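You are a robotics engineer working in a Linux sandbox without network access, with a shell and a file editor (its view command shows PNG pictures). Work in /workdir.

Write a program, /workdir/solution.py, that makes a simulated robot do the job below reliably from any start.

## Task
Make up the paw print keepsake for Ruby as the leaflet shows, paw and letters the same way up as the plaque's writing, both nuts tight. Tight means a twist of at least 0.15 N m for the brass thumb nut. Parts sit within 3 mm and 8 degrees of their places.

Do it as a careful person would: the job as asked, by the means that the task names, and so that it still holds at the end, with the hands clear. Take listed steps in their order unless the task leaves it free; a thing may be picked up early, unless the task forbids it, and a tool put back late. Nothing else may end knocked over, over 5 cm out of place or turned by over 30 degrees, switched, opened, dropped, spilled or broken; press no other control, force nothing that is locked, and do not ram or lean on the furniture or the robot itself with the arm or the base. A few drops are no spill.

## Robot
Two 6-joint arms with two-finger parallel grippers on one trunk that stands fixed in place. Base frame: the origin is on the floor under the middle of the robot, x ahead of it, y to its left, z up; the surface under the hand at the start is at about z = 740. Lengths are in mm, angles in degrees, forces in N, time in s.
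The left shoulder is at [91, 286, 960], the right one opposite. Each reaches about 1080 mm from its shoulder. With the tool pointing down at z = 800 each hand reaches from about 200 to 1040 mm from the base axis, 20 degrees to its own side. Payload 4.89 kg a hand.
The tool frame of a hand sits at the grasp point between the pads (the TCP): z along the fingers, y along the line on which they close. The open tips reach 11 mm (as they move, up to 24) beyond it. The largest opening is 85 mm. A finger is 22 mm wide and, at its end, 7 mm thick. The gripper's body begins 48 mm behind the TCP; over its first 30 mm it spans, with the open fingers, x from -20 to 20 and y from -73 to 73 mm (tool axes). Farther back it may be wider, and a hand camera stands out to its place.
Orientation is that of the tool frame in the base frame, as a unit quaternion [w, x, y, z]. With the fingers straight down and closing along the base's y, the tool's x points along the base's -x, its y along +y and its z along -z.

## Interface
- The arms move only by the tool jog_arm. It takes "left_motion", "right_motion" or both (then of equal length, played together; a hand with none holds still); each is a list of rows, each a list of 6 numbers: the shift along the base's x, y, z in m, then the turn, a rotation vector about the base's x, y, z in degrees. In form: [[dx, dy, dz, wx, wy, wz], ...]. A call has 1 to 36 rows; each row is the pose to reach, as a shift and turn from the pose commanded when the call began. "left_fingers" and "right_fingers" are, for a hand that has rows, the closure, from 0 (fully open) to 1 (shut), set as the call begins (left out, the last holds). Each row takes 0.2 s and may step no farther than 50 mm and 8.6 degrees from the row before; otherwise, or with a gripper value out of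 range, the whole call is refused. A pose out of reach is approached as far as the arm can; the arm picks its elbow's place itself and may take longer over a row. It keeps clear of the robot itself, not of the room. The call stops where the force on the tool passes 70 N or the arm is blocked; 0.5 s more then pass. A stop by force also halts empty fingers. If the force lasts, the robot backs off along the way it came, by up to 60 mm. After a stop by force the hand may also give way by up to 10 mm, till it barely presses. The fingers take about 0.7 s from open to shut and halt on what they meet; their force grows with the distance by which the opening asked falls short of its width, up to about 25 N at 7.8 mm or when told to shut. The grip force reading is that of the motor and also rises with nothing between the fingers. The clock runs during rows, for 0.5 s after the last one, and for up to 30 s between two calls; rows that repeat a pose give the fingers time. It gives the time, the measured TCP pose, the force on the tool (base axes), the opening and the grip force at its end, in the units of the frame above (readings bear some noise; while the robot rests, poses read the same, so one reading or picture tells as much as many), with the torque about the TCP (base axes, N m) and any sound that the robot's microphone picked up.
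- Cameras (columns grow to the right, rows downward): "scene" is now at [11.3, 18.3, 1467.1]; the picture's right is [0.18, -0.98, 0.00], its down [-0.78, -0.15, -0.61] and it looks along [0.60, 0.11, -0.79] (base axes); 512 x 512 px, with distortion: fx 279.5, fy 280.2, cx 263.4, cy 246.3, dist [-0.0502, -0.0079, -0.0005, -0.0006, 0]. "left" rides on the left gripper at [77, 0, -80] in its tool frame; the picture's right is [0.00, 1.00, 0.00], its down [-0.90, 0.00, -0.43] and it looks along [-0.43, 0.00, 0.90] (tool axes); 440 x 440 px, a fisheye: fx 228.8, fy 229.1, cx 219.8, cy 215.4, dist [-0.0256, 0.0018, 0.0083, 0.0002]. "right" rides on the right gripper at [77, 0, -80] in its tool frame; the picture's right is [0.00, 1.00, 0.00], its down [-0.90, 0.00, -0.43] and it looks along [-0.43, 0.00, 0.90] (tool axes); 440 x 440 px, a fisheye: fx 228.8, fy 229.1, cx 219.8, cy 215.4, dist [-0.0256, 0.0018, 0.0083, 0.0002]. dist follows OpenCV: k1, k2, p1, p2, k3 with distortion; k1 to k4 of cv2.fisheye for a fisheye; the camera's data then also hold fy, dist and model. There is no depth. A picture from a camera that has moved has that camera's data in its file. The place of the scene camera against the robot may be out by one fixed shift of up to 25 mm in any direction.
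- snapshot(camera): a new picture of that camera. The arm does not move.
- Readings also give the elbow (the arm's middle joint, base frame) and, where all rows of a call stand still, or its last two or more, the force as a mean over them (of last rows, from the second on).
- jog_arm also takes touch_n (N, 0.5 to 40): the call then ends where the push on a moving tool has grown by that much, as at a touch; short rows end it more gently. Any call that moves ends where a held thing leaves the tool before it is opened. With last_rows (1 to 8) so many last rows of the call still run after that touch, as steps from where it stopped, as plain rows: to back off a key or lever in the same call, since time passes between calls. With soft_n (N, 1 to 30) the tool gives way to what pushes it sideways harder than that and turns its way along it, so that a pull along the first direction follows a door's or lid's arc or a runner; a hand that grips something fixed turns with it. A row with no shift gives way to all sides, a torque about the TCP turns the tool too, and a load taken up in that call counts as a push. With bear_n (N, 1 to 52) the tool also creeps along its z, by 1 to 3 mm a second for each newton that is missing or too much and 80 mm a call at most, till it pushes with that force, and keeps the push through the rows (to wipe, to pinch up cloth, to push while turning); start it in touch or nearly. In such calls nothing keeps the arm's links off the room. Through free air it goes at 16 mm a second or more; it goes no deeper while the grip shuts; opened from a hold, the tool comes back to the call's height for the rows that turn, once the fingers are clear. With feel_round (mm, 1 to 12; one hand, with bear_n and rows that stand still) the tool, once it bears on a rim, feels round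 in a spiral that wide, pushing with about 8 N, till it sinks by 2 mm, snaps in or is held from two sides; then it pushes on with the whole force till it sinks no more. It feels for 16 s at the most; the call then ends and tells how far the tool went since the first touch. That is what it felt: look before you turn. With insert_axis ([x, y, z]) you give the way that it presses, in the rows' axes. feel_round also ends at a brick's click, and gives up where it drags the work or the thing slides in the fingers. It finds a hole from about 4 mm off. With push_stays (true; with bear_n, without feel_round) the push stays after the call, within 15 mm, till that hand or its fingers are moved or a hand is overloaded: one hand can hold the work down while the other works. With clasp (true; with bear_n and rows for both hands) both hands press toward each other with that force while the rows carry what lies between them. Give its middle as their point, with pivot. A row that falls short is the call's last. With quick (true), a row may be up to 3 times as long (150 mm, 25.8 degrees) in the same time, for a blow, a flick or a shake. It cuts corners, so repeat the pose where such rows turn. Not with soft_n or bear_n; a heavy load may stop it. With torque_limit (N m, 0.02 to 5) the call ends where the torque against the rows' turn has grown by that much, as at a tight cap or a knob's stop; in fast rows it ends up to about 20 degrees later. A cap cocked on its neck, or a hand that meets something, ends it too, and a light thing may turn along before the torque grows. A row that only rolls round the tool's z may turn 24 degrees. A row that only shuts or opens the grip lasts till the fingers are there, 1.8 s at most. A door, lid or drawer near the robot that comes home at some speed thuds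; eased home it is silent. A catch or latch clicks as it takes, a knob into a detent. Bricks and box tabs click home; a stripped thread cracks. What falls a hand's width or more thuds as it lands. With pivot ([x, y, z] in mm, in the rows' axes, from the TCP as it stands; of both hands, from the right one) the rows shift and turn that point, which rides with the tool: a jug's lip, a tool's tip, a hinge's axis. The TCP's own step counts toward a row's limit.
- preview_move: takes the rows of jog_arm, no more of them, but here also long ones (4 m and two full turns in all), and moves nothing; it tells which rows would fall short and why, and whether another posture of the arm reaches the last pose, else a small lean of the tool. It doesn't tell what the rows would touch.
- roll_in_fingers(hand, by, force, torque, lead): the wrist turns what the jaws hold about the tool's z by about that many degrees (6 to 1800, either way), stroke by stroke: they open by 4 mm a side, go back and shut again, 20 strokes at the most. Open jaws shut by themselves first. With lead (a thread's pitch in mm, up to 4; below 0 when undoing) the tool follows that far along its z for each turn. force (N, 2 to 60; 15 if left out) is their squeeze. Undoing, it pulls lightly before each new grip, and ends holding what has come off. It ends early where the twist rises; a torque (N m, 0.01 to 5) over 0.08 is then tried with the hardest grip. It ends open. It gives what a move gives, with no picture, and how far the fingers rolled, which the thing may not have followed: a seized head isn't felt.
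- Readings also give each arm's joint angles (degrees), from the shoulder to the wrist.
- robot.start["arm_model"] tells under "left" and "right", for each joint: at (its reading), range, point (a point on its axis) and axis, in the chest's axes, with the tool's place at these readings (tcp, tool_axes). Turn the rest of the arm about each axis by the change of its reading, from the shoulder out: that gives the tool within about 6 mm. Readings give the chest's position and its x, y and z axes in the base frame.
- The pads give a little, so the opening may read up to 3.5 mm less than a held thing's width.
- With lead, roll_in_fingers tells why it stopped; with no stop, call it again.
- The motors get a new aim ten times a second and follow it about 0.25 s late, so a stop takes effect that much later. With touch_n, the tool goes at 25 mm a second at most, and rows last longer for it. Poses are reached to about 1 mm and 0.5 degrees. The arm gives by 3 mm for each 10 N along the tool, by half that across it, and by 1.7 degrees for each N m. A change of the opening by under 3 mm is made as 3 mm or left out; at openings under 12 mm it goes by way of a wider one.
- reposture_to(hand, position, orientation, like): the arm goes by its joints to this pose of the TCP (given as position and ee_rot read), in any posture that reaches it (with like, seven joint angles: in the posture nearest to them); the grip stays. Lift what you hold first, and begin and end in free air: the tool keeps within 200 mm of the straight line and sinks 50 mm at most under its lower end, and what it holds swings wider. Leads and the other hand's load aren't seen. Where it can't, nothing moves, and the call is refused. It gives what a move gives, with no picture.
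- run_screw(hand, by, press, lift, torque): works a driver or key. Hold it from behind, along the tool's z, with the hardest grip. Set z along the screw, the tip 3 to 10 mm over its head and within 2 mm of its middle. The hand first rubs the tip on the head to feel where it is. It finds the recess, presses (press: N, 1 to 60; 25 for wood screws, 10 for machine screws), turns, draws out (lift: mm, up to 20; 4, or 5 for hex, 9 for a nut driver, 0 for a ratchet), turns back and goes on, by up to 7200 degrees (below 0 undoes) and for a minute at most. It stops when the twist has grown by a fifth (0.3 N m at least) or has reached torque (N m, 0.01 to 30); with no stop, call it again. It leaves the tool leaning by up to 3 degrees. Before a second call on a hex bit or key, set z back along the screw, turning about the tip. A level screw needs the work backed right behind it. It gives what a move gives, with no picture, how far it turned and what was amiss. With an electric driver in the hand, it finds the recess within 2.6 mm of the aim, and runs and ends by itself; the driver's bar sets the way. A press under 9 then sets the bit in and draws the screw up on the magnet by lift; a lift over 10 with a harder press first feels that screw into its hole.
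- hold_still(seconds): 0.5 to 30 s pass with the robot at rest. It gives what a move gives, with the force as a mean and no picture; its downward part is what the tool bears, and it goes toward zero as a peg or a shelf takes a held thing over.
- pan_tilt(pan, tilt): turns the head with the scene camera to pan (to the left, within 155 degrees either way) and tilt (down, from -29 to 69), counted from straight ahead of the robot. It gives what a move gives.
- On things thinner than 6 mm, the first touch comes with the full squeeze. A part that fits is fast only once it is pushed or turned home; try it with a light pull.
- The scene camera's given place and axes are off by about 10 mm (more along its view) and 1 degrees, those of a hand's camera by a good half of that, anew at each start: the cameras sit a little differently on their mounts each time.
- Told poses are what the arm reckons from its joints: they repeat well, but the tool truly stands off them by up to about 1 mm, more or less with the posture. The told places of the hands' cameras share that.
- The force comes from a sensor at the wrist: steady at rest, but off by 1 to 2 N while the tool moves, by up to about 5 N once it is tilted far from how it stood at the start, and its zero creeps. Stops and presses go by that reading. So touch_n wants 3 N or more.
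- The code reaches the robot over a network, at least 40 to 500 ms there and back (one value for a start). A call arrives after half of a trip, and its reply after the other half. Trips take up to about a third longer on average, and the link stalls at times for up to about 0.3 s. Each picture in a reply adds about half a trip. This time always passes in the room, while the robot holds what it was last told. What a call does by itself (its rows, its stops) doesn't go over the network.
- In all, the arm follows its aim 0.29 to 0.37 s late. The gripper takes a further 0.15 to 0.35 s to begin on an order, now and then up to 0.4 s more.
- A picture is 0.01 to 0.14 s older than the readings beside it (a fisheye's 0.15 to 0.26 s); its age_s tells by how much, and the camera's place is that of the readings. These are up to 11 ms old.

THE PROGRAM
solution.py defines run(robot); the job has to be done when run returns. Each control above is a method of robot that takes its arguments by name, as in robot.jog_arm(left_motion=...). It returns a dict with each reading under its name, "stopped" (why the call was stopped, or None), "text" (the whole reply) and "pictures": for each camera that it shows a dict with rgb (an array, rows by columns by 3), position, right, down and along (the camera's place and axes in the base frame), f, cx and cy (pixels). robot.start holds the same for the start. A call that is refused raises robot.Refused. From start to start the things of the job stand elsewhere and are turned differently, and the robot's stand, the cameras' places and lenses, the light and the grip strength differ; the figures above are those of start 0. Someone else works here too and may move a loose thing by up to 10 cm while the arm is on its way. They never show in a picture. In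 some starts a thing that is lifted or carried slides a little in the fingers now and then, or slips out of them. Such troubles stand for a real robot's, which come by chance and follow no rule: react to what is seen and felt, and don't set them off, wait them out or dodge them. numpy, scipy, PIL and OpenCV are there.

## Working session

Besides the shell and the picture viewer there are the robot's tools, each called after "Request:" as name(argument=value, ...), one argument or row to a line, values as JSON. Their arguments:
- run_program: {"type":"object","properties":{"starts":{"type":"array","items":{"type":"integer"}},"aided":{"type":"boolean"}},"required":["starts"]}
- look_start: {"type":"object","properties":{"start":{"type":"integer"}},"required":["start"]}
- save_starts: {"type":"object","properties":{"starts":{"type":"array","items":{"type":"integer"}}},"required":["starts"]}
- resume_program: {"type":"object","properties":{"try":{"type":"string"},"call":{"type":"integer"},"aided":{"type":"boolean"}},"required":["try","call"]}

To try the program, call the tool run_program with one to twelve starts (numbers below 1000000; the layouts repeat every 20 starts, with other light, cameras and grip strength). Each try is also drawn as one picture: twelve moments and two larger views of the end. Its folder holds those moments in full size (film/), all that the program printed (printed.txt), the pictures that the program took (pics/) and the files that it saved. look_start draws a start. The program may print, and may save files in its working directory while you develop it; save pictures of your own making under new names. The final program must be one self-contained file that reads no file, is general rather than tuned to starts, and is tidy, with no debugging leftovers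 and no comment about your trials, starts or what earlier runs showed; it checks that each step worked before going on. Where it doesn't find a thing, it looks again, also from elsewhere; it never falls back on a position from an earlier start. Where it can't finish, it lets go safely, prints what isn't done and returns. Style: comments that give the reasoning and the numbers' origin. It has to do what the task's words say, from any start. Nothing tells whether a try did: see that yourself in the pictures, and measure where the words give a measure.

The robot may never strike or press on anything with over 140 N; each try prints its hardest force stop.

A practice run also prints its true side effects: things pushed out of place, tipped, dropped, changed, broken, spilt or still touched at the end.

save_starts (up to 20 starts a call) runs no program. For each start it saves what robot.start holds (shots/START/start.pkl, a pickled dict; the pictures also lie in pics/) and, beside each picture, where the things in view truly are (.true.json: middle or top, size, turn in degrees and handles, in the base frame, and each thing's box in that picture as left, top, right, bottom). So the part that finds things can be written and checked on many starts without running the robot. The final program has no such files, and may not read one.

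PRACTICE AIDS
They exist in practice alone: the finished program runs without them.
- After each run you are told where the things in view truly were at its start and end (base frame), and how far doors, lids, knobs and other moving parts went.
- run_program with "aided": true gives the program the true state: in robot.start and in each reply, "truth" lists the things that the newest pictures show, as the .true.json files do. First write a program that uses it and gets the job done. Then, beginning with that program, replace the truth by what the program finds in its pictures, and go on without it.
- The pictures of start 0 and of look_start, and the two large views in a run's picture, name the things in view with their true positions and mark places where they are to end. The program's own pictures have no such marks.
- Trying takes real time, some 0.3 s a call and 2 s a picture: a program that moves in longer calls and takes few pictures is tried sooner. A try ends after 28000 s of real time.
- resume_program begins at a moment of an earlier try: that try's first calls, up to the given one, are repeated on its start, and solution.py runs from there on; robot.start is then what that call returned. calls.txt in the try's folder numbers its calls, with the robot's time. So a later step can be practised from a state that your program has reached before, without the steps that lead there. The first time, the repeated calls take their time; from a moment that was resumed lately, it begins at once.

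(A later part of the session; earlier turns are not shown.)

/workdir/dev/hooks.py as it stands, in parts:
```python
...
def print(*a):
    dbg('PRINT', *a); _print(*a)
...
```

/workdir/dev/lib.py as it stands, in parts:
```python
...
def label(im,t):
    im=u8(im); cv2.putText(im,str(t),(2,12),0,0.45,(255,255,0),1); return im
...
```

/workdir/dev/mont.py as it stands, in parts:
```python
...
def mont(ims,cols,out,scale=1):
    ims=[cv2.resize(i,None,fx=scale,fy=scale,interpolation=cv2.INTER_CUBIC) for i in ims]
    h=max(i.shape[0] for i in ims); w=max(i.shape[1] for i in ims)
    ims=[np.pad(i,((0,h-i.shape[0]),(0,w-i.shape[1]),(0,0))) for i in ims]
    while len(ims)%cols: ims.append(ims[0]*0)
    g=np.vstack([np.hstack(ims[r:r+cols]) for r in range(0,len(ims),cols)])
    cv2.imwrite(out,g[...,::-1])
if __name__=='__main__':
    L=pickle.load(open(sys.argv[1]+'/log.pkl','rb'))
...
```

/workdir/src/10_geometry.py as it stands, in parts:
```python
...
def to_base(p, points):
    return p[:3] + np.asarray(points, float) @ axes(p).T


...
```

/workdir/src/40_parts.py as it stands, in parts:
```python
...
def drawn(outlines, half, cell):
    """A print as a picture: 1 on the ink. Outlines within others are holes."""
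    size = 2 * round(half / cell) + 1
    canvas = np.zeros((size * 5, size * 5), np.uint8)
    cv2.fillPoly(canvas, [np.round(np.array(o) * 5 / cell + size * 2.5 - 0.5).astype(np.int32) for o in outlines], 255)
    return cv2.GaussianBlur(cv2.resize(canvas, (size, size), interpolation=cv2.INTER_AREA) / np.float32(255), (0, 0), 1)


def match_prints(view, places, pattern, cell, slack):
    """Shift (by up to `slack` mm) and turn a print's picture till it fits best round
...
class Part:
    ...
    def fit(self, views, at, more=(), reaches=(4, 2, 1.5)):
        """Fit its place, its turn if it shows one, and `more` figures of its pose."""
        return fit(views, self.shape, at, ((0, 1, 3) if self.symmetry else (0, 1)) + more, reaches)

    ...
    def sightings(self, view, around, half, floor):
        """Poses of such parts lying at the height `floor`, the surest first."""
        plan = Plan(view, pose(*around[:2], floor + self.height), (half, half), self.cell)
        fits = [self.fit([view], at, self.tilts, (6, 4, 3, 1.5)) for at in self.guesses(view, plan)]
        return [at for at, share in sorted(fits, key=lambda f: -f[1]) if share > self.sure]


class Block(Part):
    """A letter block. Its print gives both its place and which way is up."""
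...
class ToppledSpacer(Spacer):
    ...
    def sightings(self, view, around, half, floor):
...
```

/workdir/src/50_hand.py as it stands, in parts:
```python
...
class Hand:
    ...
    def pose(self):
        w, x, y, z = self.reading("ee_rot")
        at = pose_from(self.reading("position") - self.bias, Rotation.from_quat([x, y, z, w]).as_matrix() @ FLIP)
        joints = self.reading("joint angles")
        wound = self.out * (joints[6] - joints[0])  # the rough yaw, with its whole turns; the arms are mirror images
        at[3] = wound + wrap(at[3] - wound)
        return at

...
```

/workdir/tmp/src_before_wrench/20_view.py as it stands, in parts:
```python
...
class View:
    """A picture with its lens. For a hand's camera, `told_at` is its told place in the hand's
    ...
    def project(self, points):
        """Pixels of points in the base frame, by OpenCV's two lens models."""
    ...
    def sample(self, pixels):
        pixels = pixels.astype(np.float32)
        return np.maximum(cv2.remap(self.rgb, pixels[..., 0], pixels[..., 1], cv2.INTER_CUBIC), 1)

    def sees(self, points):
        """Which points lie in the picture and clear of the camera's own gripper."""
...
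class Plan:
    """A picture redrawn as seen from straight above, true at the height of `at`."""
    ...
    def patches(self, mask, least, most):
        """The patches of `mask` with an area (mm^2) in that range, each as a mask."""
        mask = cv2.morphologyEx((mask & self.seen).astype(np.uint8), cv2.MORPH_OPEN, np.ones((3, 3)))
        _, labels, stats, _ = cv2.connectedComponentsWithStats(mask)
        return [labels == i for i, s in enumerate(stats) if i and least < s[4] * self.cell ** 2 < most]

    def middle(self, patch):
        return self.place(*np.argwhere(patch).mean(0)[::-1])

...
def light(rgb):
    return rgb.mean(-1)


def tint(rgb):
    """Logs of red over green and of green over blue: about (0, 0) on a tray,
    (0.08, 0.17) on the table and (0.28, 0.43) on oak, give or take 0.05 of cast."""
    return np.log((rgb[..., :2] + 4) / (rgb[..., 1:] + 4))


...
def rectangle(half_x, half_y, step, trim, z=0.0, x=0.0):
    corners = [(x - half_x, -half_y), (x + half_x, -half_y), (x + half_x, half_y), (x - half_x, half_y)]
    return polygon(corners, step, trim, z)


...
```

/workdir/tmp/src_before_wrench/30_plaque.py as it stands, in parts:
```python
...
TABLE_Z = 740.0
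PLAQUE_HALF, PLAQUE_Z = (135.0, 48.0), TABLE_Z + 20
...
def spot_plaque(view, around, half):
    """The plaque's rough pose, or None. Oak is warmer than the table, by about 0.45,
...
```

```bash
cd /workdir; cat src/50_hand.py; cat dev/hooks.py; cat dev/build.sh; cat dev/ed.py
```

```text
# ---------------------------------------------------------------------------
# A hand
# ---------------------------------------------------------------------------

CLEAR_Z = 830.0  # a TCP this high passes over the studs (793) and the nuts on them


class Hand:
    """One arm with its gripper and camera. Its poses are in the frame of the
    camera's told places, so that what it sees and where it goes share one error."""

    def __init__(self, robot, side):
        self.robot, self.side, self.reply = robot, side, robot.start
        self.out = 1 if side == "left" else -1  # the sign of y on its own side
        self.yaw = -90.0 * self.out  # its working yaw keeps the camera off the other hand
        self.mount, self.lift, self.camera_at = np.zeros(6), 0.0, CAMERA_AT  # see View
        self.bias = np.zeros(3)  # the position reading less the place that the camera tells
        self.aim = self.pose  # the commanded pose, from which a call's rows count
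        self.part = self.held = None  # what it carries, and that part's pose in the hand's frame
        self.dither = np.random.default_rng(0)

    def reading(self, name):
        return self.reply[f"{self.side}_{name}"]

    @property
    def gap(self):
        return self.reading("finger_gap")

    @property
    def pose(self):
        w, x, y, z = self.reading("ee_rot")
        at = pose_from(self.reading("position") - self.bias, Rotation.from_quat([x, y, z, w]).as_matrix() @ FLIP)
        joints = self.reading("joint angles")
        wound = self.out * (joints[6] - joints[0])  # the rough yaw, with its whole turns; the arms are mirror images
        at[3] = wound + wrap(at[3] - wound)
        return at

    @property
    def holds(self):
        return self.part is not None and -self.part.give < self.gap - self.part.width < 1.5

    def look(self):
        """Take a picture. The hand's poses then count in the frame of that view."""
        picture = self.robot.snapshot(camera=self.side)["pictures"][self.side]
        view = View(picture, self.mount, self.gap, self.lift, self.camera_at)
        bias = self.reading("position") - view.hand[:3]
        self.aim, self.bias = self.aim + pose(*(self.bias - bias)), bias
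        return view

    def motion(self, poses):
        turns = [Rotation.from_matrix(axes(p) @ axes(self.aim).T).as_rotvec(degrees=True) for p in poses]
        return {f"{self.side}_motion": [[float(v) for v in (*(p[:3] - self.aim[:3]) / 1000, *turn)]
                                        for p, turn in zip(poses, turns)]}

    def reaches(self, target):
        poses = [self.aim + share * (target - self.aim) for share in (0.25, 0.5, 0.75, 1)]
        return "every row is in reach" in self.robot.preview_move(**self.motion(poses))["text"]

    def within_reach(self, target):
        """The pose, drawn in to where an upright tool reaches: 890 mm from the arm's first axis."""
        root = np.array([60.0, 420.0 * self.out])
        return pose(*(root + (target[:2] - root) * min(1, 890 / apart(target, root))), *target[2:])

    def play(self, poses, **options):
        """Run through poses, 0.2 s each. Gives why the call stopped, or None."""
        self.reply = self.robot.jog_arm(**self.motion(poses), **options)
        self.aim, stopped = poses[-1].copy(), self.reply["stopped"]
        if not stopped and self.off_aim(8, 4):
            dbg('short', self.side, len(poses), 'aim', self.aim, 'pose', self.pose, self.reading('joint angles'), self.reply['text'][:300].replace(chr(10), '|'))  # dev
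            stopped = "kept short of its aim"
        if stopped:
            self.aim = self.pose
        return stopped

    def off_aim(self, mm, degrees):
        return np.any(np.abs(self.pose - self.aim) > [mm] * 3 + [degrees] * 3)

    def go(self, target, step=40.0, **options):
        """Move straight to a pose, by `step` mm or 7 degrees a row at the most, easing
        in and out. Yaw runs through 0, never round the back, where the wrist ends.
        Gives why it stopped short, or None."""
        start, way = self.aim, target - self.aim
        count = int(np.ceil(max(np.linalg.norm(way[:3]) / step, np.linalg.norm(way[3:]) / 7, 0.01)))
        pace = np.ones(1) if count == 1 else np.r_[0.4, np.ones(count - 1), 0.6, 0.25]
        # The arm lags by 0.4 s and a picture by 0.3 s more: two rows at rest see to both.
        poses = [start + share * way for share in np.cumsum(pace) / pace.sum()] + [target] * 2
        for i in range(0, len(poses), 24):  # 24 rows stay under half a turn
            stopped = self.play(poses[i:i + 24], **options)
            if stopped:
                return stopped
        return None

    def move(self, target, step=40.0):
        """Go through free air. An error over the joints' own is left from a stop under load: make it good."""
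        self.check(self.go(target, step))
        if self.off_aim(1.6, 0.7):
            dbg('resync', self.pose - self.aim)  # dev
            self.aim = self.pose
            self.check(self.go(target, step))

    def check(self, stopped):
        if stopped:
            raise Trouble(f"the {self.side} hand was {stopped}")

    def rise(self, z):
        """Go straight up to a height. Gives why it stopped short, or None."""
        return self.go(pose(*self.aim[:2], z, *self.aim[3:]), 15) if self.aim[2] < z - 1 else None

    def travel(self, target, clear=CLEAR_Z, step=40.0):
        """Go up to the height `clear`, across, and down to the target."""
        if apart(self.aim, target) > 10 or np.abs(self.aim - target)[3:].max() > 5:
            self.check(self.rise(clear))
            self.move(raised(target, max(clear - target[2], 0)), step)
        if np.abs(self.aim - target).max() > 0.01:
            self.move(target, 20)

    def lower(self, z):
        """Feel straight down toward a height, and tell how far above it the hand ends. The
        force reading jumps by a few N on the way, so a touch counts once the hand gains no more."""
        target = pose(*self.aim[:2], z, *self.aim[3:])
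        for _ in range(8):
            before = self.pose[2]
            if not self.go(target, 2.5, touch_n=5) or before - self.pose[2] < 0.7 or self.pose[2] < z + 1.5:
                break
        return self.pose[2] - z

    def feel(self):
        """Press lightly and feel round for the seat that the held part is resting beside."""
        self.play([self.aim] * 3, bear_n=6, feel_round=3, insert_axis=[0, 0, -1])
        self.aim = self.pose

    def settle(self, target, points):
        """Come to a pose so that `points` in the hand's frame stand as exactly as can be.
        The joints move in steps of about 1 mm at the tool, so the hand takes new runs at it,
        each with a slightly other lean, till one ends near enough."""
        self.move(target, 10)
        for run in range(12):
            if max(map(apart, to_base(self.pose, points), to_base(target, points))) < 0.25 + 0.03 * run:
                break
            self.aim = self.aim + 0.3 * (self.pose - self.aim)  # the true command drifts from ours
            trial = target + pose(0, 0, 0, *self.dither.uniform(-0.2, 0.2, 3))
            self.play([raised(trial, 2), trial, trial])

    def set_gap(self, gap):
        """Open or shut the fingers; 0 grips what lies between them."""
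        self.play([self.aim] * 3, **{f"{self.side}_fingers": float(np.clip(1 - gap / 85, 0, 1))})

    def screw(self, start, by, torque):
        """From the pose `start`, turn a nut clockwise along its thread (M6: 1 mm a turn).
        Tells whether the twist rose to `torque`. The fingers end open."""
        self.move(start)
        self.reply = self.robot.roll_in_fingers(hand=self.side, by=by, force=15, torque=torque, lead=1.0)
        self.aim = self.pose
        dbg('screw', by, torque, self.pose - start, self.reply['fingers rolled'], self.gap, self.reply['stopped'])  # dev
        return "rose to the torque" in (self.reply["stopped"] or "")

    def torque(self, readings):
        """The torque about the upright (N m), as a mean of so many readings at rest."""
        torques = []
        for _ in range(readings):
            self.check(self.play([self.aim] * 2))
            torques.append(self.reading("torque")[2])
        return np.mean(torques)

    def wrench(self, start, width, goal):
        """From the pose `start`, grip a nut hard and turn it clockwise, a degree or two at a time,
        till it holds a twist of `goal`. Gives the most that it held. The fingers end open.

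        Just after a turn the twist reads up to twice as much as at rest, so only that at rest
        counts. The pads carry most as they ride over a corner; 40 degrees are sure to meet one."""
        self.move(start)
        zero, turn, twist, held = self.torque(4), 0, 0.0, 0.0
        self.set_gap(0)
        if abs(self.gap - width) > 3:
            raise Trouble("the fingers missed the thumb nut")
        curve = []  # dev
        while held < goal and turn < 40:
            turn += 1 if twist > 0.8 * goal else 2
            self.check(self.play([start - pose(0, 0, 0, turn)] * 2))
            twist = self.reading("torque")[2] - zero
            curve.append(f"{turn}:{twist * 100:.0f}")  # dev
            if twist > 1.1 * goal:
                held = max(held, self.torque(3) - zero)
                curve.append(f"({held * 100:.1f})")  # dev
        self.set_gap(width + 16)
        dbg('twist', self.side, zero, ' '.join(curve))  # dev
        return held


import pickle, time, sys, traceback
np.set_printoptions(precision=2, suppress=True, linewidth=200)
LOG = []
STATE = {'t': 0, 'job': None, 'n': 0}
def dbg(*a):
    with open('dbg.txt', 'a') as f:
        _print(f"[{STATE['t']:.0f} #{len(LOG)-1} c{STATE['n']}]", *[round(float(x), 2) if isinstance(x, (float, np.floating)) else x for x in a], file=f)
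_print = print
def print(*a):
    dbg('PRINT', *a); _print(*a)
class Spy:
    def __init__(self, robot): self.robot = robot; self.start = robot.start; self.last = None; self.n = 0
    def __getattr__(self, name):
        f = getattr(self.robot, name)
        def call(**kw):
            r = f(**kw); self.last = r; self.n += 1; STATE['n'] = self.n
            if r.get('t') is not None: STATE['t'] = r['t']
            if name != 'preview_move':
                s = r.get('stopped')
                if s and 'changed by as much' not in s and 'rose to the torque' not in s: dbg('STOP', name, s[:200])
                extra = [l for l in r['text'].split('\n') if 'heard' in l.lower() or 'thud' in l or 'click' in l]
                if extra: dbg('SOUND', extra)
            return r
        return call
_look = Hand.look
def look(self):
    v = _look(self); j = STATE['job']
    LOG.append(dict(name=sys._getframe(1).f_code.co_name, pic={k: x for k, x in v.lens.items() if k != 'rgb'}, gap=v.gap, mount=self.mount.copy(),
                    lift=self.lift, told_at=self.camera_at.copy(), side=self.side, t=STATE['t'], call=self.robot.n, truth=self.robot.last.get('truth'),
                    plaque=None if j is None or j.plaque is None else j.plaque.copy(), seated=[] if j is None else [(p.key, at.copy()) for p, at in j.seated],
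                    part=getattr(self, 'part', None) and self.part.key, held=None if getattr(self, 'held', None) is None else self.held.copy()))
    return v
Hand.look = look
_init = Job.__init__
def init(self, robot):
    _init(self, robot); STATE['job'] = self
Job.__init__ = init
_run = run
def run(robot):
    try: _run(Spy(robot))
    finally: pickle.dump(LOG, open('log.pkl', 'wb'))
#!/bin/bash
cd /workdir
if [ "$1" = final ]; then cat src/*.py | grep -v '# dev$' > solution.py; else cat src/*.py dev/hooks.py "$@" > solution.py; fi
python3 -c "import ast;ast.parse(open('solution.py').read())"
def sub(f,a,b,n=1):
    s=open(f).read(); assert a in s,(f,a); open(f,'w').write(s.replace(a,b) if n==0 else s.replace(a,b,n))
def between(f,a,b,new):
    s=open(f).read(); i=s.index(a); j=s.index(b,i) if b else len(s); open(f,'w').write(s[:i]+new+s[j:])
G,V,Q,P,H,J=['/workdir/src/'+f for f in ('10_geometry.py','20_view.py','30_plaque.py','40_parts.py','50_hand.py','60_job.py')]
```

```bash
cd /workdir; cat > dev/cast.py <<'E'
from lib import *
def load(f):
    j=json.load(open(f.replace('.png','.json'))); j['rgb']=cv2.imread(f)[...,::-1].copy(); return j
def first_looks(side):
    seen={}
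    for d in sorted(glob.glob('runs/*_start*'),reverse=True):
        s=d.split('start')[1]
        if s in seen: continue
        fs=sorted(glob.glob(d+f'/pics/*_{side}.json'),key=lambda f:int(os.path.basename(f).split('_')[0]))
        for f in fs:
            j=json.load(open(f))
            if abs(j['position'][2]-995)<8 and abs(abs(j['right'][0])-1)<0.01 and j['position'][0]>600:
                seen[s]=f.replace('.json','.png'); break
    return seen
if __name__=='__main__':
    L=first_looks('left'); R=first_looks('right')
    pickle.dump((L,R),open('tmp/firsts.pkl','wb'))
    print(len(L),len(R))
    mont([label(cv2.resize(load(f)['rgb'],(220,220)),s) for s,f in L.items()],'tmp/firsts_l.png',8) if False else None
E
python3 dev/cast.py; cat dev/mont.py; cat shots/5000/pics/000_left.true.json | head -40
```

```text
74 71
import sys,pickle,cv2,numpy as np
def mont(ims,cols,out,scale=1):
    ims=[cv2.resize(i,None,fx=scale,fy=scale,interpolation=cv2.INTER_CUBIC) for i in ims]
    h=max(i.shape[0] for i in ims); w=max(i.shape[1] for i in ims)
    ims=[np.pad(i,((0,h-i.shape[0]),(0,w-i.shape[1]),(0,0))) for i in ims]
    while len(ims)%cols: ims.append(ims[0]*0)
    g=np.vstack([np.hstack(ims[r:r+cols]) for r in range(0,len(ims),cols)])
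    cv2.imwrite(out,g[...,::-1])
if __name__=='__main__':
    L=pickle.load(open(sys.argv[1]+'/log.pkl','rb'))
    scale=float(sys.argv[2]); cols=int(sys.argv[3]); names=sys.argv[4:]
    ims=[]
    for n,c,p,_,_ in L:
        if not names or n in names:
            im=np.ascontiguousarray(p['rgb'][::-1,::-1] if c!='scene' else p['rgb'])
            cv2.putText(im,n,(2,12),0,0.4,(255,255,0),1); ims.append(im)
    mont(ims,cols,'tmp/m.png',scale)
{"time_s": 0.0, "things": [{"name": "oak plaque", "centre": [848.0, 162.0, 767.0], "size": [270.0, 96.0, 53.0], "yaw": -7.0, "tilt": 0, "foot_top_z": [740.0, 793.0], "box": [105, 267, 161, 351]}, {"name": "paw cast", "centre": [905.0, 520.0, 752.0], "size": [56.0, 56.0, 17.0], "yaw": -90.0, "tilt": 0, "foot_top_z": [744.0, 761.0], "box": [274, 322, 298, 341]}, {"name": "red letter block", "centre": [790.0, 420.0, 753.0], "size": [24.0, 24.0, 19.0], "yaw": -82.0, "tilt": 0, "foot_top_z": [744.0, 763.0], "box": [243, 298, 257, 312]}, {"name": "yellow letter block", "centre": [795.0, 542.0, 753.0], "size": [24.0, 24.0, 19.0], "yaw": -96.0, "tilt": 0, "foot_top_z": [744.0, 763.0], "box": [297, 295, 310, 310]}, {"name": "green letter block", "centre": [900.0, 422.0, 753.0], "size": [24.0, 24.0, 19.0], "yaw": -100.0, "tilt": 0, "foot_top_z": [744.0, 763.0], "box": [241, 329, 253, 341]}, {"name": "blue letter block", "centre": [820.0, 480.0, 753.0], "size": [24.0, 24.0, 19.0], "yaw": -85.0, "tilt": 0, "foot_top_z": [744.0, 763.0], "box": [269, 305, 283, 320]}, {"name": "acrylic pane", "centre": [901.0, -121.0, 758.0], "size": [256.0, 58.0, 8.0], "yaw": -89.0, "tilt": 0, "foot_top_z": [754.0, 762.0], "box": [23, 299, 53, 321]}, {"name": "spacer sleeve", "centre": [793.0, -27.0, 752.0], "size": [16.0, 16.0, 16.0], "yaw": -89.0, "tilt": 0,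 "foot_top_z": [744.0, 760.0], "box": [59, 285, 69, 297]}, {"name": "spacer sleeve", "centre": [794.0, -87.0, 752.0], "size": [16.0, 16.0, 16.0], "yaw": -89.0, "tilt": 0, "foot_top_z": [744.0, 760.0], "box": [43, 282, 52, 293]}, {"name": "brass thumb nut", "centre": [794.0, -152.0, 751.0], "size": [27.0, 27.0, 14.0], "yaw": -89.0, "tilt": 0, "foot_top_z": [744.0, 758.0], "box": [28, 279, 38, 290]}, {"name": "brass thumb nut", "centre": [795.0, -214.0, 751.0], "size": [27.0, 27.0, 14.0], "yaw": -89.0, "tilt": 0, "foot_top_z": [744.0, 758.0], "box": [15, 276, 25, 287]}, {"name": "keepsake parts tray", "centre": [839.0, -122.0, 747.0], "size": [290.0, 240.0, 14.0], "yaw": -89.0, "tilt": 0, "foot_top_z": [740.0, 754.0], "box": [0, 255, 92, 333]}, {"name": "keepsake parts tray", "centre": [850.0, 480.0, 746.0], "size": [220.0, 240.0, 12.0], "yaw": -90.0, "tilt": 0, "foot_top_z": [740.0, 752.0], "box": [224, 276, 320, 348]}]}
```

```bash
cd /workdir; cat > dev/cast2.py <<'E'
from cast import *
L,R=pickle.load(open('tmp/firsts.pkl','rb'))
class Wide(Block):
    def painted(self, plan):
        low,high={"R": ((0.35, -0.3), (2.5, 0.5)), "U": ((-0.1, 0.45), (0.42, 3.0)),"B": ((-1.6, 0.1), (-0.2, 1.3)), "Y": ((-1.3, -1.2), (-0.15, -0.25))}[self.key]
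        colour = tint(cv2.GaussianBlur(plan.rgb, (0, 0), 0.8))
        return [plan.middle(p) for p in plan.patches(np.all((colour > low) & (colour < high), -1), 60, 2000)]
class WPaw(Paw):
    def guesses(self, view, plan):
        colour = tint(cv2.GaussianBlur(plan.rgb, (0, 0), 0.8))
        brown = (colour[..., 0] > 0.17) & (colour[..., 1] > 0.1) & (colour[..., 1] < 0.65)
        return match_prints(view, [plan.middle(p) for p in plan.patches(brown, 80, 650)], self.pattern, 0.8, 13)
rows={}
for s,f in L.items():
    v=View(load(f),None,85)
    plan=Plan(v,pose(*v.eye[:2],TABLE_Z),(220,220),2.0); G=light(plan.rgb)
    table=np.median(tint(plan.rgb)[plan.seen&(G>np.percentile(G[plan.seen],70))],0)
    out={'table':table}
    for part in [WPaw()]+[Wide(c) for c in 'RUBY']:
        g=part.sightings(v,v.eye,220,744)
        if not g: out[part.key]=np.array([np.nan]*2); continue
        p=Plan(v,g[0],(14,18),1.0); c=tint(cv2.GaussianBlur(p.rgb,(0,0),0.8))
        if part.key=='paw': m=np.hypot(p.x,p.y+7.8)<6
        else:
            ink=drawn(Block.LETTERS[part.key],14,1.0); ink=np.pad(ink,((4,4),(0,0)))
            m=(np.abs(p.x)<11)&(np.abs(p.y)<11)&(ink<0.05)
        out[part.key]=np.median(c[m],0)
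    rows[s]=out
    print(s.rjust(5),' '.join(f"{k} {x[0]:5.2f} {x[1]:5.2f} |" for k,x in out.items()),flush=True)
pickle.dump(rows,open('tmp/casts.pkl','wb'))
for k in out:
    A=np.array([r[k] for r in rows.values()]); print(k,np.nanpercentile(A,[0,5,50,95,100],axis=0).T)
    A=np.array([r[k]-r['table'] for r in rows.values()]); print('  rel',np.nanpercentile(A,[0,5,50,95,100],axis=0).T)
E
time python3 dev/cast2.py
```

```text
 7339 table  0.08  0.20 | paw  0.37  0.36 | R  0.66  0.11 | U  0.19  0.94 | B -0.40  0.40 | Y -0.23 -0.34 |
 7317 table  0.13  0.15 | paw  0.43  0.30 | R  0.64  0.06 | U  0.15  0.77 | B -0.31  0.34 | Y -0.16 -0.33 |
 7295 table -0.02  0.08 | paw  0.28  0.24 | R  0.50 -0.01 | U  0.09  0.80 | B -0.47  0.26 | Y -0.33 -0.41 |
 7274 table  0.10  0.18 | paw  0.39  0.33 | R  0.62  0.08 | U  0.20  0.90 | B -0.34  0.36 | Y -0.20 -0.33 |
 7252 table  0.09  0.13 | paw  0.40  0.29 | R  0.64  0.04 | U  0.19  0.83 | B -0.37  0.32 | Y -0.20 -0.37 |
 7230 table  0.09  0.16 | paw  0.40  0.33 | R  0.66  0.04 | U  0.18  0.87 | B -0.45  0.38 | Y -0.26 -0.38 |
 7206 table  0.06  0.16 | paw  0.37  0.33 | R  0.58  0.06 | U  0.17  0.86 | B -0.38  0.34 | Y -0.23 -0.34 |
 7184 table  0.09  0.18 | paw  0.39  0.34 | R  0.61  0.08 | U  0.20  0.89 | B -0.34  0.35 | Y -0.21 -0.34 |
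 7163 table  0.08  0.11 | paw  0.39  0.28 | R  0.61  0.02 | U  0.19  0.81 | B -0.36  0.30 | Y -0.22 -0.38 |
 7142 table  0.08  0.19 | paw  0.39  0.35 | R  0.61  0.10 | U  0.16  0.84 | B -0.40  0.39 | Y -0.22 -0.31 |
 7121 table  0.05  0.15 | paw  0.36  0.33 | R  0.61  0.06 | U  0.17  0.88 | B -0.41  0.36 | Y -0.26 -0.36 |
 7100 table  0.08  0.15 | paw  0.37  0.29 | R  0.54  0.05 | U  0.17  0.78 | B -0.33  0.30 | Y -0.19 -0.33 |
  411 table  0.14  0.20 | paw  0.44  0.36 | R  0.67  0.11 | U  0.23  0.93 | B -0.34  0.41 | Y -0.17 -0.31 |
  407 table  0.05  0.14 | paw  0.35  0.29 | R   nan   nan | U  0.11  0.77 | B -0.36  0.29 | Y -0.22 -0.34 |
  402 table  0.10  0.19 | paw  0.38  0.32 | R  0.65  0.10 | U  0.20  0.91 | B -0.37  0.37 | Y -0.21 -0.36 |
  401 table  0.10  0.17 | paw  0.39  0.32 | R  0.63  0.08 | U  0.12  0.89 | B -0.37  0.38 | Y -0.19 -0.33 |
  353 table  0.11  0.16 | paw  0.41  0.31 | R  0.61  0.07 | U  0.17  0.87 | B -0.33  0.33 | Y -0.18 -0.34 |
  349 table  0.09  0.15 | paw  0.42  0.34 | R  0.61  0.05 | U  0.15  0.76 | B -0.33  0.33 | Y -0.19 -0.33 |
  348 table  0.05  0.12 | paw  0.35  0.28 | R  0.57  0.02 | U  0.14  0.85 | B -0.40  0.28 | Y -0.27 -0.39 |
  345 table  0.09  0.16 | paw  0.40  0.33 | R  0.57  0.07 | U  0.15  0.79 | B -0.34  0.33 | Y -0.20 -0.33 |
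 5017 table  0.13  0.19 | paw  0.44  0.34 | R  0.67  0.07 | U  0.20  0.90 | B -0.35  0.35 | Y -0.22 -0.35 |
 5006 table  0.05  0.17 | paw  0.34  0.32 | R  0.57  0.07 | U  0.16  0.86 | B -0.39  0.34 | Y -0.24 -0.33 |
 5004 table  0.07  0.15 | paw  0.36  0.32 | R  0.58  0.06 | U  0.18  0.87 | B -0.38  0.34 | Y -0.24 -0.36 |
  360 table  0.15  0.17 | paw   nan   nan | R  0.68  0.07 | U  0.26  0.87 | B -0.28  0.37 | Y -0.15 -0.34 |
  357 table  0.12  0.16 | paw  0.46  0.35 | R  0.60  0.06 | U  0.19  0.82 | B -0.29  0.32 | Y -0.17 -0.33 |
  356 table  0.11  0.16 | paw  0.42  0.34 | R  0.62  0.06 | U  0.18  0.81 | B -0.32  0.33 | Y -0.17 -0.31 |
  355 table  0.05  0.13 | paw  0.35  0.30 | R  0.58  0.04 | U  0.14  0.91 | B -0.42  0.32 | Y -0.29 -0.38 |
  354 table  0.05  0.13 | paw  0.34  0.28 | R  0.55  0.03 | U  0.05  0.77 | B -0.41  0.32 | Y -0.23 -0.35 |
  352 table  0.08  0.17 | paw  0.39  0.35 | R  0.59  0.07 | U  0.19  0.92 | B -0.32  0.34 | Y -0.21 -0.32 |
  350 table  0.07  0.14 | paw  0.38  0.31 | R  0.55  0.02 | U  0.17  0.80 | B -0.37  0.30 | Y -0.25 -0.37 |
  347 table  0.05  0.09 | paw  0.42  0.35 | R  0.55  0.03 | U  0.10  0.58 | B -0.31  0.32 | Y -0.15 -0.33 |
  340 table  0.05  0.16 | paw  0.35  0.33 | R  0.60  0.07 | U  0.16  0.87 | B -0.43  0.37 | Y -0.27 -0.34 |
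  333 table  0.10  0.20 | paw  0.41  0.36 | R  0.55  0.10 | U  0.13  0.83 | B -0.30  0.35 | Y -0.15 -0.28 |
  331 table  0.00  0.10 | paw  0.33  0.28 | R  0.49  0.01 | U  0.08  0.77 | B -0.43  0.28 | Y -0.29 -0.38 |
  325 table  0.06  0.14 | paw  0.36  0.30 | R  0.59  0.05 | U  0.09  0.83 | B -0.37  0.32 | Y -0.22 -0.34 |
  320 table  0.07  0.18 | paw  0.35  0.33 | R  0.58  0.09 | U  0.17  0.87 | B -0.38  0.37 | Y -0.21 -0.31 |
  319 table  0.06  0.14 | paw  0.35  0.29 | R  0.60  0.05 | U  0.15  0.81 | B -0.40  0.34 | Y -0.23 -0.36 |
  318 table  0.03  0.13 | paw  0.33  0.30 | R   nan   nan | U  0.00  0.46 | B   nan   nan | Y -0.22 -0.27 |
  313 table  0.07  0.14 | paw  0.40  0.30 | R  0.52  0.05 | U  0.09  0.81 | B -0.35  0.31 | Y -0.22 -0.35 |
  311 table  0.13  0.19 | paw   nan   nan | R  0.58  0.10 | U  0.18  0.80 | B -0.27  0.36 | Y -0.15 -0.31 |
  308 table  0.14  0.19 | paw  0.47  0.38 | R  0.64  0.10 | U  0.06  0.59 | B -0.30  0.38 | Y -0.15 -0.31 |
  306 table  0.07  0.15 | paw  0.37  0.31 | R  0.59  0.06 | U  0.18  0.89 | B -0.37  0.33 | Y -0.24 -0.35 |
  305 table  0.10  0.20 | paw  0.40  0.33 | R  0.59  0.11 | U  0.14  0.78 | B -0.34  0.37 | Y -0.17 -0.30 |
  304 table  0.00  0.15 | paw  0.31  0.32 | R  0.54  0.05 | U  0.10  0.85 | B -0.47  0.34 | Y -0.30 -0.36 |
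  303 table  0.08  0.19 | paw  0.38  0.35 | R  0.61  0.10 | U  0.18  0.91 | B -0.38  0.38 | Y -0.22 -0.31 |
  302 table  0.05  0.13 | paw  0.37  0.32 | R  0.62  0.03 | U  0.16  0.86 | B -0.41  0.31 | Y -0.27 -0.37 |
  301 table  0.07  0.17 | paw  0.36  0.32 | R  0.59  0.08 | U  0.10  0.90 | B -0.39  0.36 | Y -0.23 -0.33 |
  300 table  0.08  0.17 | paw  0.37  0.32 | R  0.59  0.08 | U  0.19  0.86 | B -0.38  0.36 | Y -0.21 -0.32 |
  243 table  0.02  0.10 | paw  0.38  0.30 | R  0.47  0.02 | U  0.01  0.65 | B -0.37  0.30 | Y -0.23 -0.35 |
  240 table  0.02  0.05 | paw  0.32  0.21 | R  0.56 -0.05 | U  0.13  0.75 | B -0.41  0.23 | Y -0.28 -0.46 |
  239 table  0.09  0.18 | paw  0.39  0.34 | R  0.65  0.10 | U  0.19  0.94 | B -0.39  0.39 | Y -0.23 -0.34 |
  231 table  0.09  0.16 | paw  0.40  0.33 | R  0.53  0.07 | U  0.07  0.73 | B -0.34  0.33 | Y -0.20 -0.33 |
  228 table  0.13  0.19 | paw  0.42  0.33 | R  0.61  0.09 | U  0.21  0.86 | B -0.30  0.36 | Y -0.16 -0.31 |
  223 table  0.05  0.11 | paw  0.36  0.30 | R  0.61  0.02 | U  0.15  0.84 | B -0.44  0.33 | Y -0.25 -0.38 |
  220 table  0.05  0.14 | paw  0.36  0.28 | R  0.49  0.04 | U  0.10  0.74 | B -0.36  0.30 | Y -0.22 -0.35 |
  219 table  0.20  0.25 | paw   nan   nan | R  0.72  0.13 | U  0.23  0.81 | B -0.29  0.46 | Y   nan   nan |
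  213 table  0.08  0.13 | paw  0.40  0.30 | R  0.54  0.02 | U  0.19  0.84 | B -0.33  0.28 | Y -0.21 -0.37 |
  211 table  0.12  0.18 | paw  0.42  0.34 | R  0.67  0.09 | U  0.21  0.89 | B -0.34  0.37 | Y -0.19 -0.33 |
  218 table  0.07  0.17 | paw  0.37  0.33 | R   nan   nan | U  0.04  0.82 | B -0.35  0.33 | Y -0.21 -0.32 |
  217 table  0.12  0.21 | paw  0.43  0.37 | R  0.68  0.12 | U  0.14  0.83 | B -0.36  0.39 | Y -0.23 -0.32 |
  216 table  0.09  0.17 | paw  0.39  0.34 | R  0.63  0.08 | U  0.19  0.92 | B -0.38  0.36 | Y -0.22 -0.34 |
  215 table  0.10  0.15 | paw  0.40  0.30 | R  0.52  0.06 | U  0.11  0.79 | B -0.33  0.32 | Y -0.18 -0.33 |
  214 table  0.11  0.21 | paw  0.43  0.38 | R  0.59  0.12 | U  0.09  0.84 | B -0.35  0.40 | Y -0.21 -0.31 |
  212 table  0.07  0.20 | paw  0.38  0.37 | R  0.71  0.12 | U  0.18  0.97 | B -0.43  0.42 | Y -0.28 -0.34 |
  210 table  0.09  0.17 | paw  0.39  0.33 | R  0.62  0.08 | U  0.18  0.84 | B -0.38  0.36 | Y -0.21 -0.33 |
  209 table  0.09  0.20 | paw  0.38  0.35 | R  0.58  0.11 | U  0.18  0.88 | B -0.35  0.38 | Y -0.19 -0.29 |
  208 table  0.06  0.13 | paw  0.36  0.28 | R  0.62  0.05 | U  0.12  0.83 | B -0.41  0.33 | Y -0.23 -0.37 |
  206 table  0.06  0.22 | paw  0.36  0.41 | R  0.61  0.14 | U  0.16  0.96 | B -0.41  0.42 | Y -0.25 -0.29 |
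   43 table  0.13  0.18 | paw  0.43  0.35 | R  0.71  0.11 | U  0.23  0.93 | B -0.33  0.39 | Y -0.17 -0.32 |
   21 table  0.07  0.17 | paw  0.36  0.33 | R  0.63  0.09 | U  0.18  0.87 | B -0.41  0.38 | Y -0.24 -0.34 |
  145 table  0.08  0.13 | paw  0.41  0.32 | R  0.60  0.03 | U  0.07  0.60 | B -0.38  0.32 | Y -0.22 -0.37 |
  124 table  0.09  0.16 | paw  0.43  0.36 | R  0.61  0.05 | U  0.17  0.86 | B -0.39  0.35 | Y -0.26 -0.35 |
  107 table  0.04  0.11 | paw  0.36  0.30 | R  0.52  0.02 | U  0.07  0.69 | B -0.40  0.30 | Y -0.25 -0.36 |
  102 table  0.08  0.19 | paw  0.37  0.36 | R  0.64  0.11 | U  0.19  0.94 | B -0.39  0.40 | Y -0.24 -0.32 |
table [[-0.02  0.02  0.08  0.13  0.2 ]
 [ 0.05  0.1   0.16  0.21  0.25]]
  rel [[0. 0. 0. 0. 0.]
 [0. 0. 0. 0. 0.]]
paw [[0.28 0.33 0.38 0.43 0.47]
 [0.21 0.28 0.33 0.37 0.41]]
  rel [[0.28 0.29 0.3  0.34 0.37]
 [0.13 0.14 0.16 0.19 0.26]]
R [[ 0.47  0.51  0.6   0.68  0.72]
 [-0.05  0.02  0.07  0.12  0.14]]
  rel [[ 0.42  0.45  0.52  0.57  0.64]
 [-0.12 -0.11 -0.09 -0.08 -0.05]]
U [[0.   0.06 0.16 0.22 0.26]
 [0.46 0.63 0.84 0.94 0.97]]
  rel [[-0.07 -0.02  0.09  0.11  0.12]
 [ 0.34  0.53  0.69  0.75  0.78]]
B [[-0.47 -0.43 -0.37 -0.29 -0.27]
 [ 0.23  0.28  0.34  0.4   0.46]]
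  rel [[-0.54 -0.49 -0.45 -0.4  -0.36]
 [ 0.15  0.16  0.19  0.22  0.24]]
Y [[-0.33 -0.28 -0.22 -0.15 -0.15]
 [-0.46 -0.38 -0.34 -0.3  -0.27]]
  rel [[-0.35 -0.34 -0.3  -0.27 -0.2 ]
 [-0.54 -0.53 -0.5  -0.47 -0.4 ]]
real	0m39.849s
user	0m37.940s
sys	0m2.739s
```

```bash
cd /workdir; cat > dev/cast3.py <<'E'
from cast import *
L,R=pickle.load(open('tmp/firsts.pkl','rb'))
def table_tint(views, plaque):
    around = to_base(plaque, rectangle(PLAQUE_HALF[0] + 20, PLAQUE_HALF[1] + 20, 4, 0, TABLE_Z - PLAQUE_Z)[0])
    c=np.concatenate([tint(v.sample(v.project(around)[None])[0])[v.sees(around)] for v in views])
    return np.median(c, 0), len(c), np.percentile(c,75,axis=0)-np.percentile(c,25,axis=0)
out={}
for side,F in (('left',L),('right',R)):
  for s,f in F.items():
    d=os.path.dirname(f); n=int(os.path.basename(f).split('_')[0])
    fs=[g for g in sorted(glob.glob(d+f'/*_{side}.png'),key=lambda f:int(os.path.basename(f).split('_')[0])) if 0<int(os.path.basename(g).split('_')[0])<n][-4:]
    if len(fs)<4: continue
    views=[View(load(g),None,85) for g in fs]
    at=spot_plaque(views[1],views[1].eye,(320,320))
    if at is None: print(s,'no plaque'); continue
    at,share=fit([views[1]],plaque_outline,at,(0,1,2,3),(12,6,3,1.5))
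    t,cnt,iqr=table_tint(views,pose(*at[:2],PLAQUE_Z,at[3]))
    v=View(load(f),None,85)
    plan=Plan(v,pose(*v.eye[:2],TABLE_Z),(220,220),2.0); G=light(plan.rgb)
    table=np.median(tint(plan.rgb)[plan.seen&(G>np.percentile(G[plan.seen],70))],0)
    out[side,s]=(f,t)
    print(side,s.rjust(5),t,cnt,iqr,'diff',t-table,round(share,2),flush=True)
pickle.dump(out,open('tmp/tints.pkl','wb'))
A=np.array([t for f,t in out.values()]); print(np.percentile(A,[0,5,50,95,100],axis=0).T)
E
time python3 dev/cast3.py > tmp/cast3.txt; awk 'NR%3==0' tmp/cast3.txt | cut -c1-90; tail -2 tmp/cast3.txt; python3 - <<'E'
import re,numpy as np
D=[[float(x) for x in re.search(r'diff \[(.*?)\]',l).group(1).split()] for l in open('/workdir/tmp/cast3.txt') if 'diff' in l]
print(np.percentile(D,[0,5,50,95,100],axis=0).T)
E
grep -c "no plaque" tmp/cast3.txt
```

```text
left  7295 [0.   0.11] 878 [0.14 0.17] diff [0.02 0.03] 0.8
left  7230 [0.1  0.15] 878 [0.19 0.24] diff [ 0.01 -0.  ] 0.82
left  7163 [0.08 0.13] 856 [0.02 0.03] diff [0.01 0.01] 0.85
left  7100 [0.08 0.16] 876 [0.02 0.03] diff [0.   0.01] 0.8
left   402 [0.1  0.19] 858 [0.03 0.03] diff [0.01 0.01] 0.84
left   349 [0.1  0.16] 849 [0.01 0.02] diff [0.   0.01] 0.81
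left  5017 [0.11 0.17] 835 [0.02 0.04] diff [-0.02 -0.02] 0.84
left   360 [0.16 0.18] 856 [0.02 0.03] diff [0.01 0.01] 0.81
left   355 [0.05 0.14] 878 [0.16 0.16] diff [0.   0.01] 0.78
left   350 [0.06 0.13] 859 [0.01 0.02] diff [-0.01 -0.01] 0.78
left   333 [0.11 0.2 ] 869 [0.03 0.04] diff [0.01 0.  ] 0.8
left   320 [0.08 0.19] 877 [0.05 0.05] diff [0.01 0.01] 0.78
left   313 [0.07 0.15] 861 [0.04 0.02] diff [-0.    0.01] 0.8
left   306 [0.07 0.17] 878 [0.03 0.03] diff [-0.    0.01] 0.81
left   303 [0.08 0.2 ] 856 [0.09 0.12] diff [0.01 0.01] 0.81
left   300 [0.08 0.18] 877 [0.01 0.03] diff [0.   0.01] 0.82
left   239 [0.16 0.26] 880 [0.16 0.19] diff [0.08 0.08] 0.81
left   223 [0.06 0.13] 878 [0.16 0.18] diff [0.02 0.02] 0.79
left   213 [0.08 0.13] 846 [0.03 0.02] diff [0. 0.] 0.82
left   217 [0.12 0.21] 871 [0.02 0.03] diff [0.01 0.  ] 0.8
left   214 [0.11 0.21] 876 [0.01 0.02] diff [0. 0.] 0.8
left   209 [0.09 0.21] 877 [0.01 0.02] diff [0. 0.] 0.79
left    43 [0.14 0.19] 872 [0.16 0.2 ] diff [0.01 0.01] 0.75
left   124 [0.09 0.16] 878 [0.03 0.04] diff [-0.  0.] 0.8
right  7339 [0.09 0.19] 872 [0.02 0.03] diff [0.   0.01] 0.94
right  7252 [0.13 0.16] 875 [0.13 0.17] diff [0.01 0.01] 0.96
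right  7184 [0.1  0.18] 876 [0.01 0.02] diff [0. 0.] 0.89
right  7121 [0.07 0.18] 847 [0.15 0.15] diff [0.01 0.02] 0.75
right   407 [0.07 0.16] 876 [0.02 0.03] diff [0.01 0.  ] 0.93
right   353 [0.12 0.17] 871 [0.02 0.02] diff [ 0.02 -0.  ] 0.98
right   345 [0.09 0.17] 870 [0.02 0.02] diff [0. 0.] 0.89
right  5006 [0.14 0.21] 876 [0.01 0.02] diff [0.   0.01] 0.9
right   356 [0.07 0.14] 867 [0.01 0.02] diff [0.01 0.  ] 0.94
right   352 [0.11 0.23] 871 [0.16 0.19] diff [0.01 0.01] 0.96
right   340 [0.11 0.2 ] 876 [0.16 0.17] diff [0.01 0.02] 0.94
right   325 [0.13 0.21] 872 [0.02 0.03] diff [0.   0.01] 0.92
right   318 [0.07 0.16] 873 [0.01 0.02] diff [0. 0.] 0.92
right   308 [0.14 0.2 ] 861 [0.16 0.19] diff [0.02 0.01] 0.74
right   304 [0.09 0.21] 870 [0.01 0.02] diff [0.   0.01] 0.94
right   301 [0.1  0.19] 872 [0.01 0.02] diff [0. 0.] 0.92
right   239 [0.12 0.19] 868 [0.02 0.02] diff [0.   0.01] 0.97
right   223 [0.09 0.14] 871 [0.02 0.03] diff [0.01 0.01] 0.95
right   213 [0.12 0.18] 849 [0.16 0.19] diff [0.03 0.02] 0.74
right   217 [0.15 0.21] 868 [0.01 0.01] diff [0.02 0.  ] 0.88
right   214 [0.08 0.19] 872 [0.01 0.01] diff [ 0. -0.] 0.91
right   209 [0.09 0.21] 877 [0.01 0.02] diff [0. 0.] 0.91
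right    21 [0.03 0.15] 870 [0.02 0.02] diff [0. 0.] 0.93
right   107 [0.07 0.14] 876 [0.01 0.02] diff [0.01 0.01] 0.94
 [ 0.06  0.12  0.17  0.22  0.26]]
[[-0.01  0.04  0.09  0.15  0.2 ]
 [ 0.06  0.12  0.17  0.22  0.26]]
[[-0.02  0.    0.01  0.02  0.09]
 [-0.02  0.    0.01  0.02  0.08]]
0
real	0m36.195s
user	0m34.951s
sys	0m0.272s
```

```bash
cd /workdir; cat > dev/cast4.py <<'E'
from cast import *
out=pickle.load(open('tmp/tints.pkl','rb'))
ims=[]
for side,s in (('left','239'),('left','7295'),('right','213')):
    f=out[side,s][0]
    d=os.path.dirname(f); n=int(os.path.basename(f).split('_')[0])
    fs=[g for g in sorted(glob.glob(d+f'/*_{side}.png'),key=lambda f:int(os.path.basename(f).split('_')[0])) if 0<int(os.path.basename(g).split('_')[0])<n][-4:]
    views=[View(load(g),None,85) for g in fs]
    at=spot_plaque(views[1],views[1].eye,(320,320))
    at,share=fit([views[1]],plaque_outline,at,(0,1,2,3),(12,6,3,1.5)); print(at)
    around = to_base(pose(*at[:2],PLAQUE_Z,at[3]), rectangle(PLAQUE_HALF[0] + 20, PLAQUE_HALF[1] + 20, 4, 0, TABLE_Z - PLAQUE_Z)[0])
    for v in views:
        im=u8(v.rgb)
        for p in v.project(around)[v.sees(around)]: cv2.circle(im,tuple(int(x) for x in p),1,(255,0,0),-1)
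        ims.append(im)
mont(ims,4,'tmp/m.png',0.75)
E
python3 dev/cast4.py
```

```text
[525.11  70.99 770.72  90.11   0.     0.  ]
[543.46  72.38 768.57  89.66   0.     0.  ]
[578.93  -4.25 767.3   89.51   0.     0.  ]
```

View /workdir/tmp/m.png

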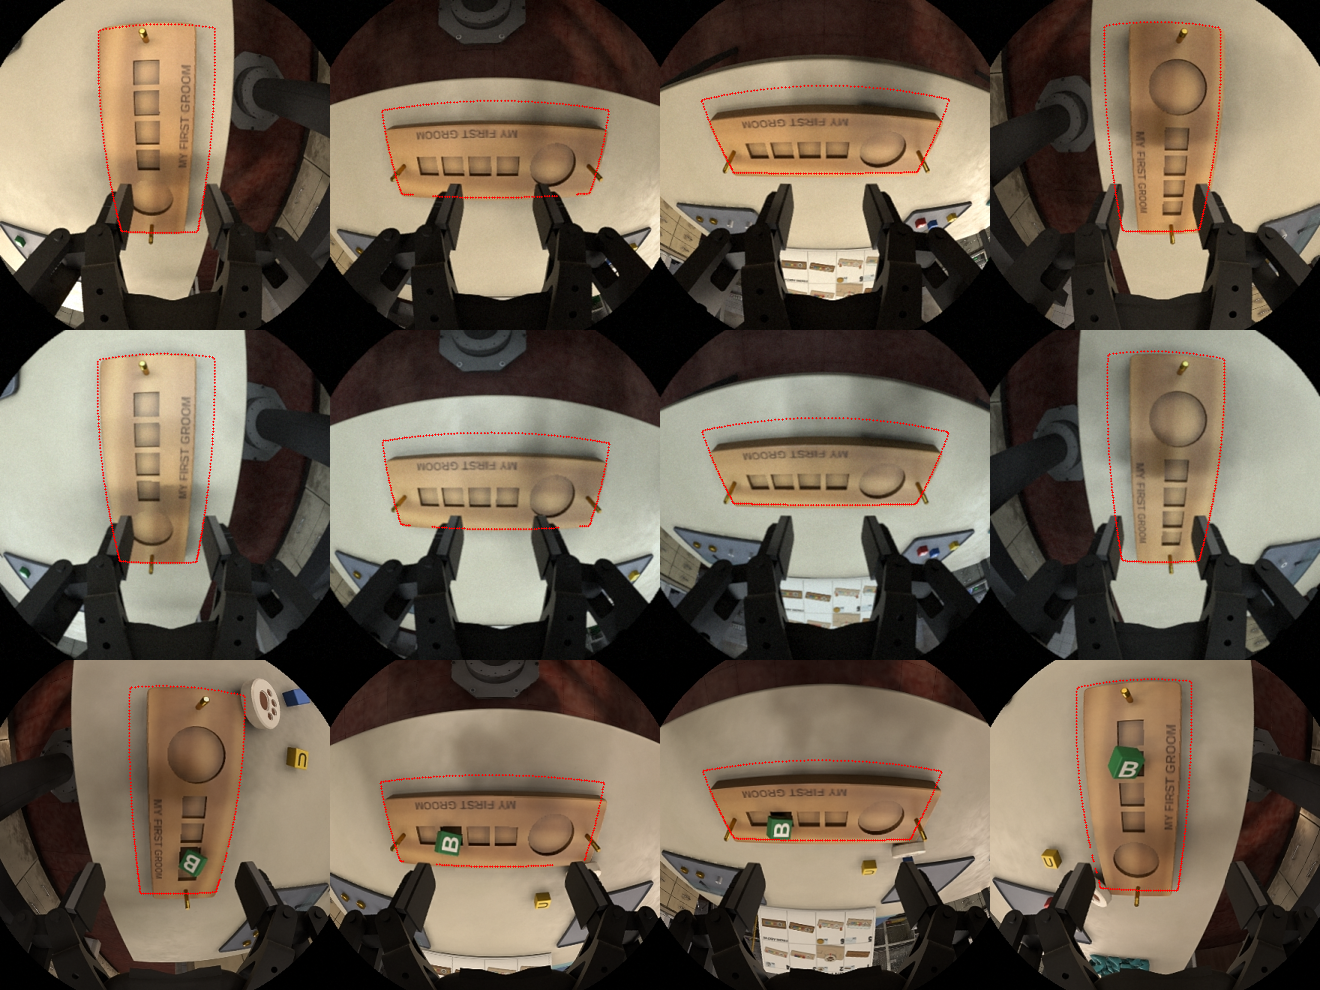

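```bash
cd /workdir; sed -i 's/, 4, 0, TABLE_Z - PLAQUE_Z)\[0\]/, 4, 0)[0]/; s/pose(\*at\[:2\],PLAQUE_Z,at\[3\]))/pose(*at[:4]))/' dev/cast3.py; python3 dev/cast3.py > tmp/cast3.txt; tail -2 tmp/cast3.txt; python3 - <<'E'
import re,numpy as np
ls=[l for l in open('/workdir/tmp/cast3.txt') if 'diff' in l]
D=np.array([[float(x) for x in re.search(r'diff \[(.*?)\]',l).group(1).split()] for l in ls])
I=np.array([[float(x) for x in re.findall(r'\[(.*?)\]',l)[1].split()] for l in ls])
print(np.percentile(D,[0,5,50,95,100],axis=0).T, np.percentile(I,[50,95,100],axis=0).T)
for l,d in zip(ls,D):
    if np.abs(d).max()>0.025: print(l,end='')
E
```

```text
[[-0.02  0.03  0.09  0.14  0.19]
 [ 0.06  0.12  0.17  0.21  0.23]]
[[-0.02  -0.01   0.     0.01   0.08 ]
 [-0.03  -0.008  0.     0.01   0.04 ]] [[0.01  0.028 0.08 ]
 [0.02  0.03  0.03 ]]
left  5017 [0.11 0.16] 827 [0.02 0.03] diff [-0.02 -0.03] 0.84
left   347 [0.12 0.12] 847 [0.02 0.02] diff [0.08 0.04] 0.81
left   243 [0.06 0.12] 849 [0.02 0.02] diff [0.04 0.01] 0.78
right   220 [0.08 0.13] 843 [0.08 0.03] diff [0.08 0.01] 0.92
```

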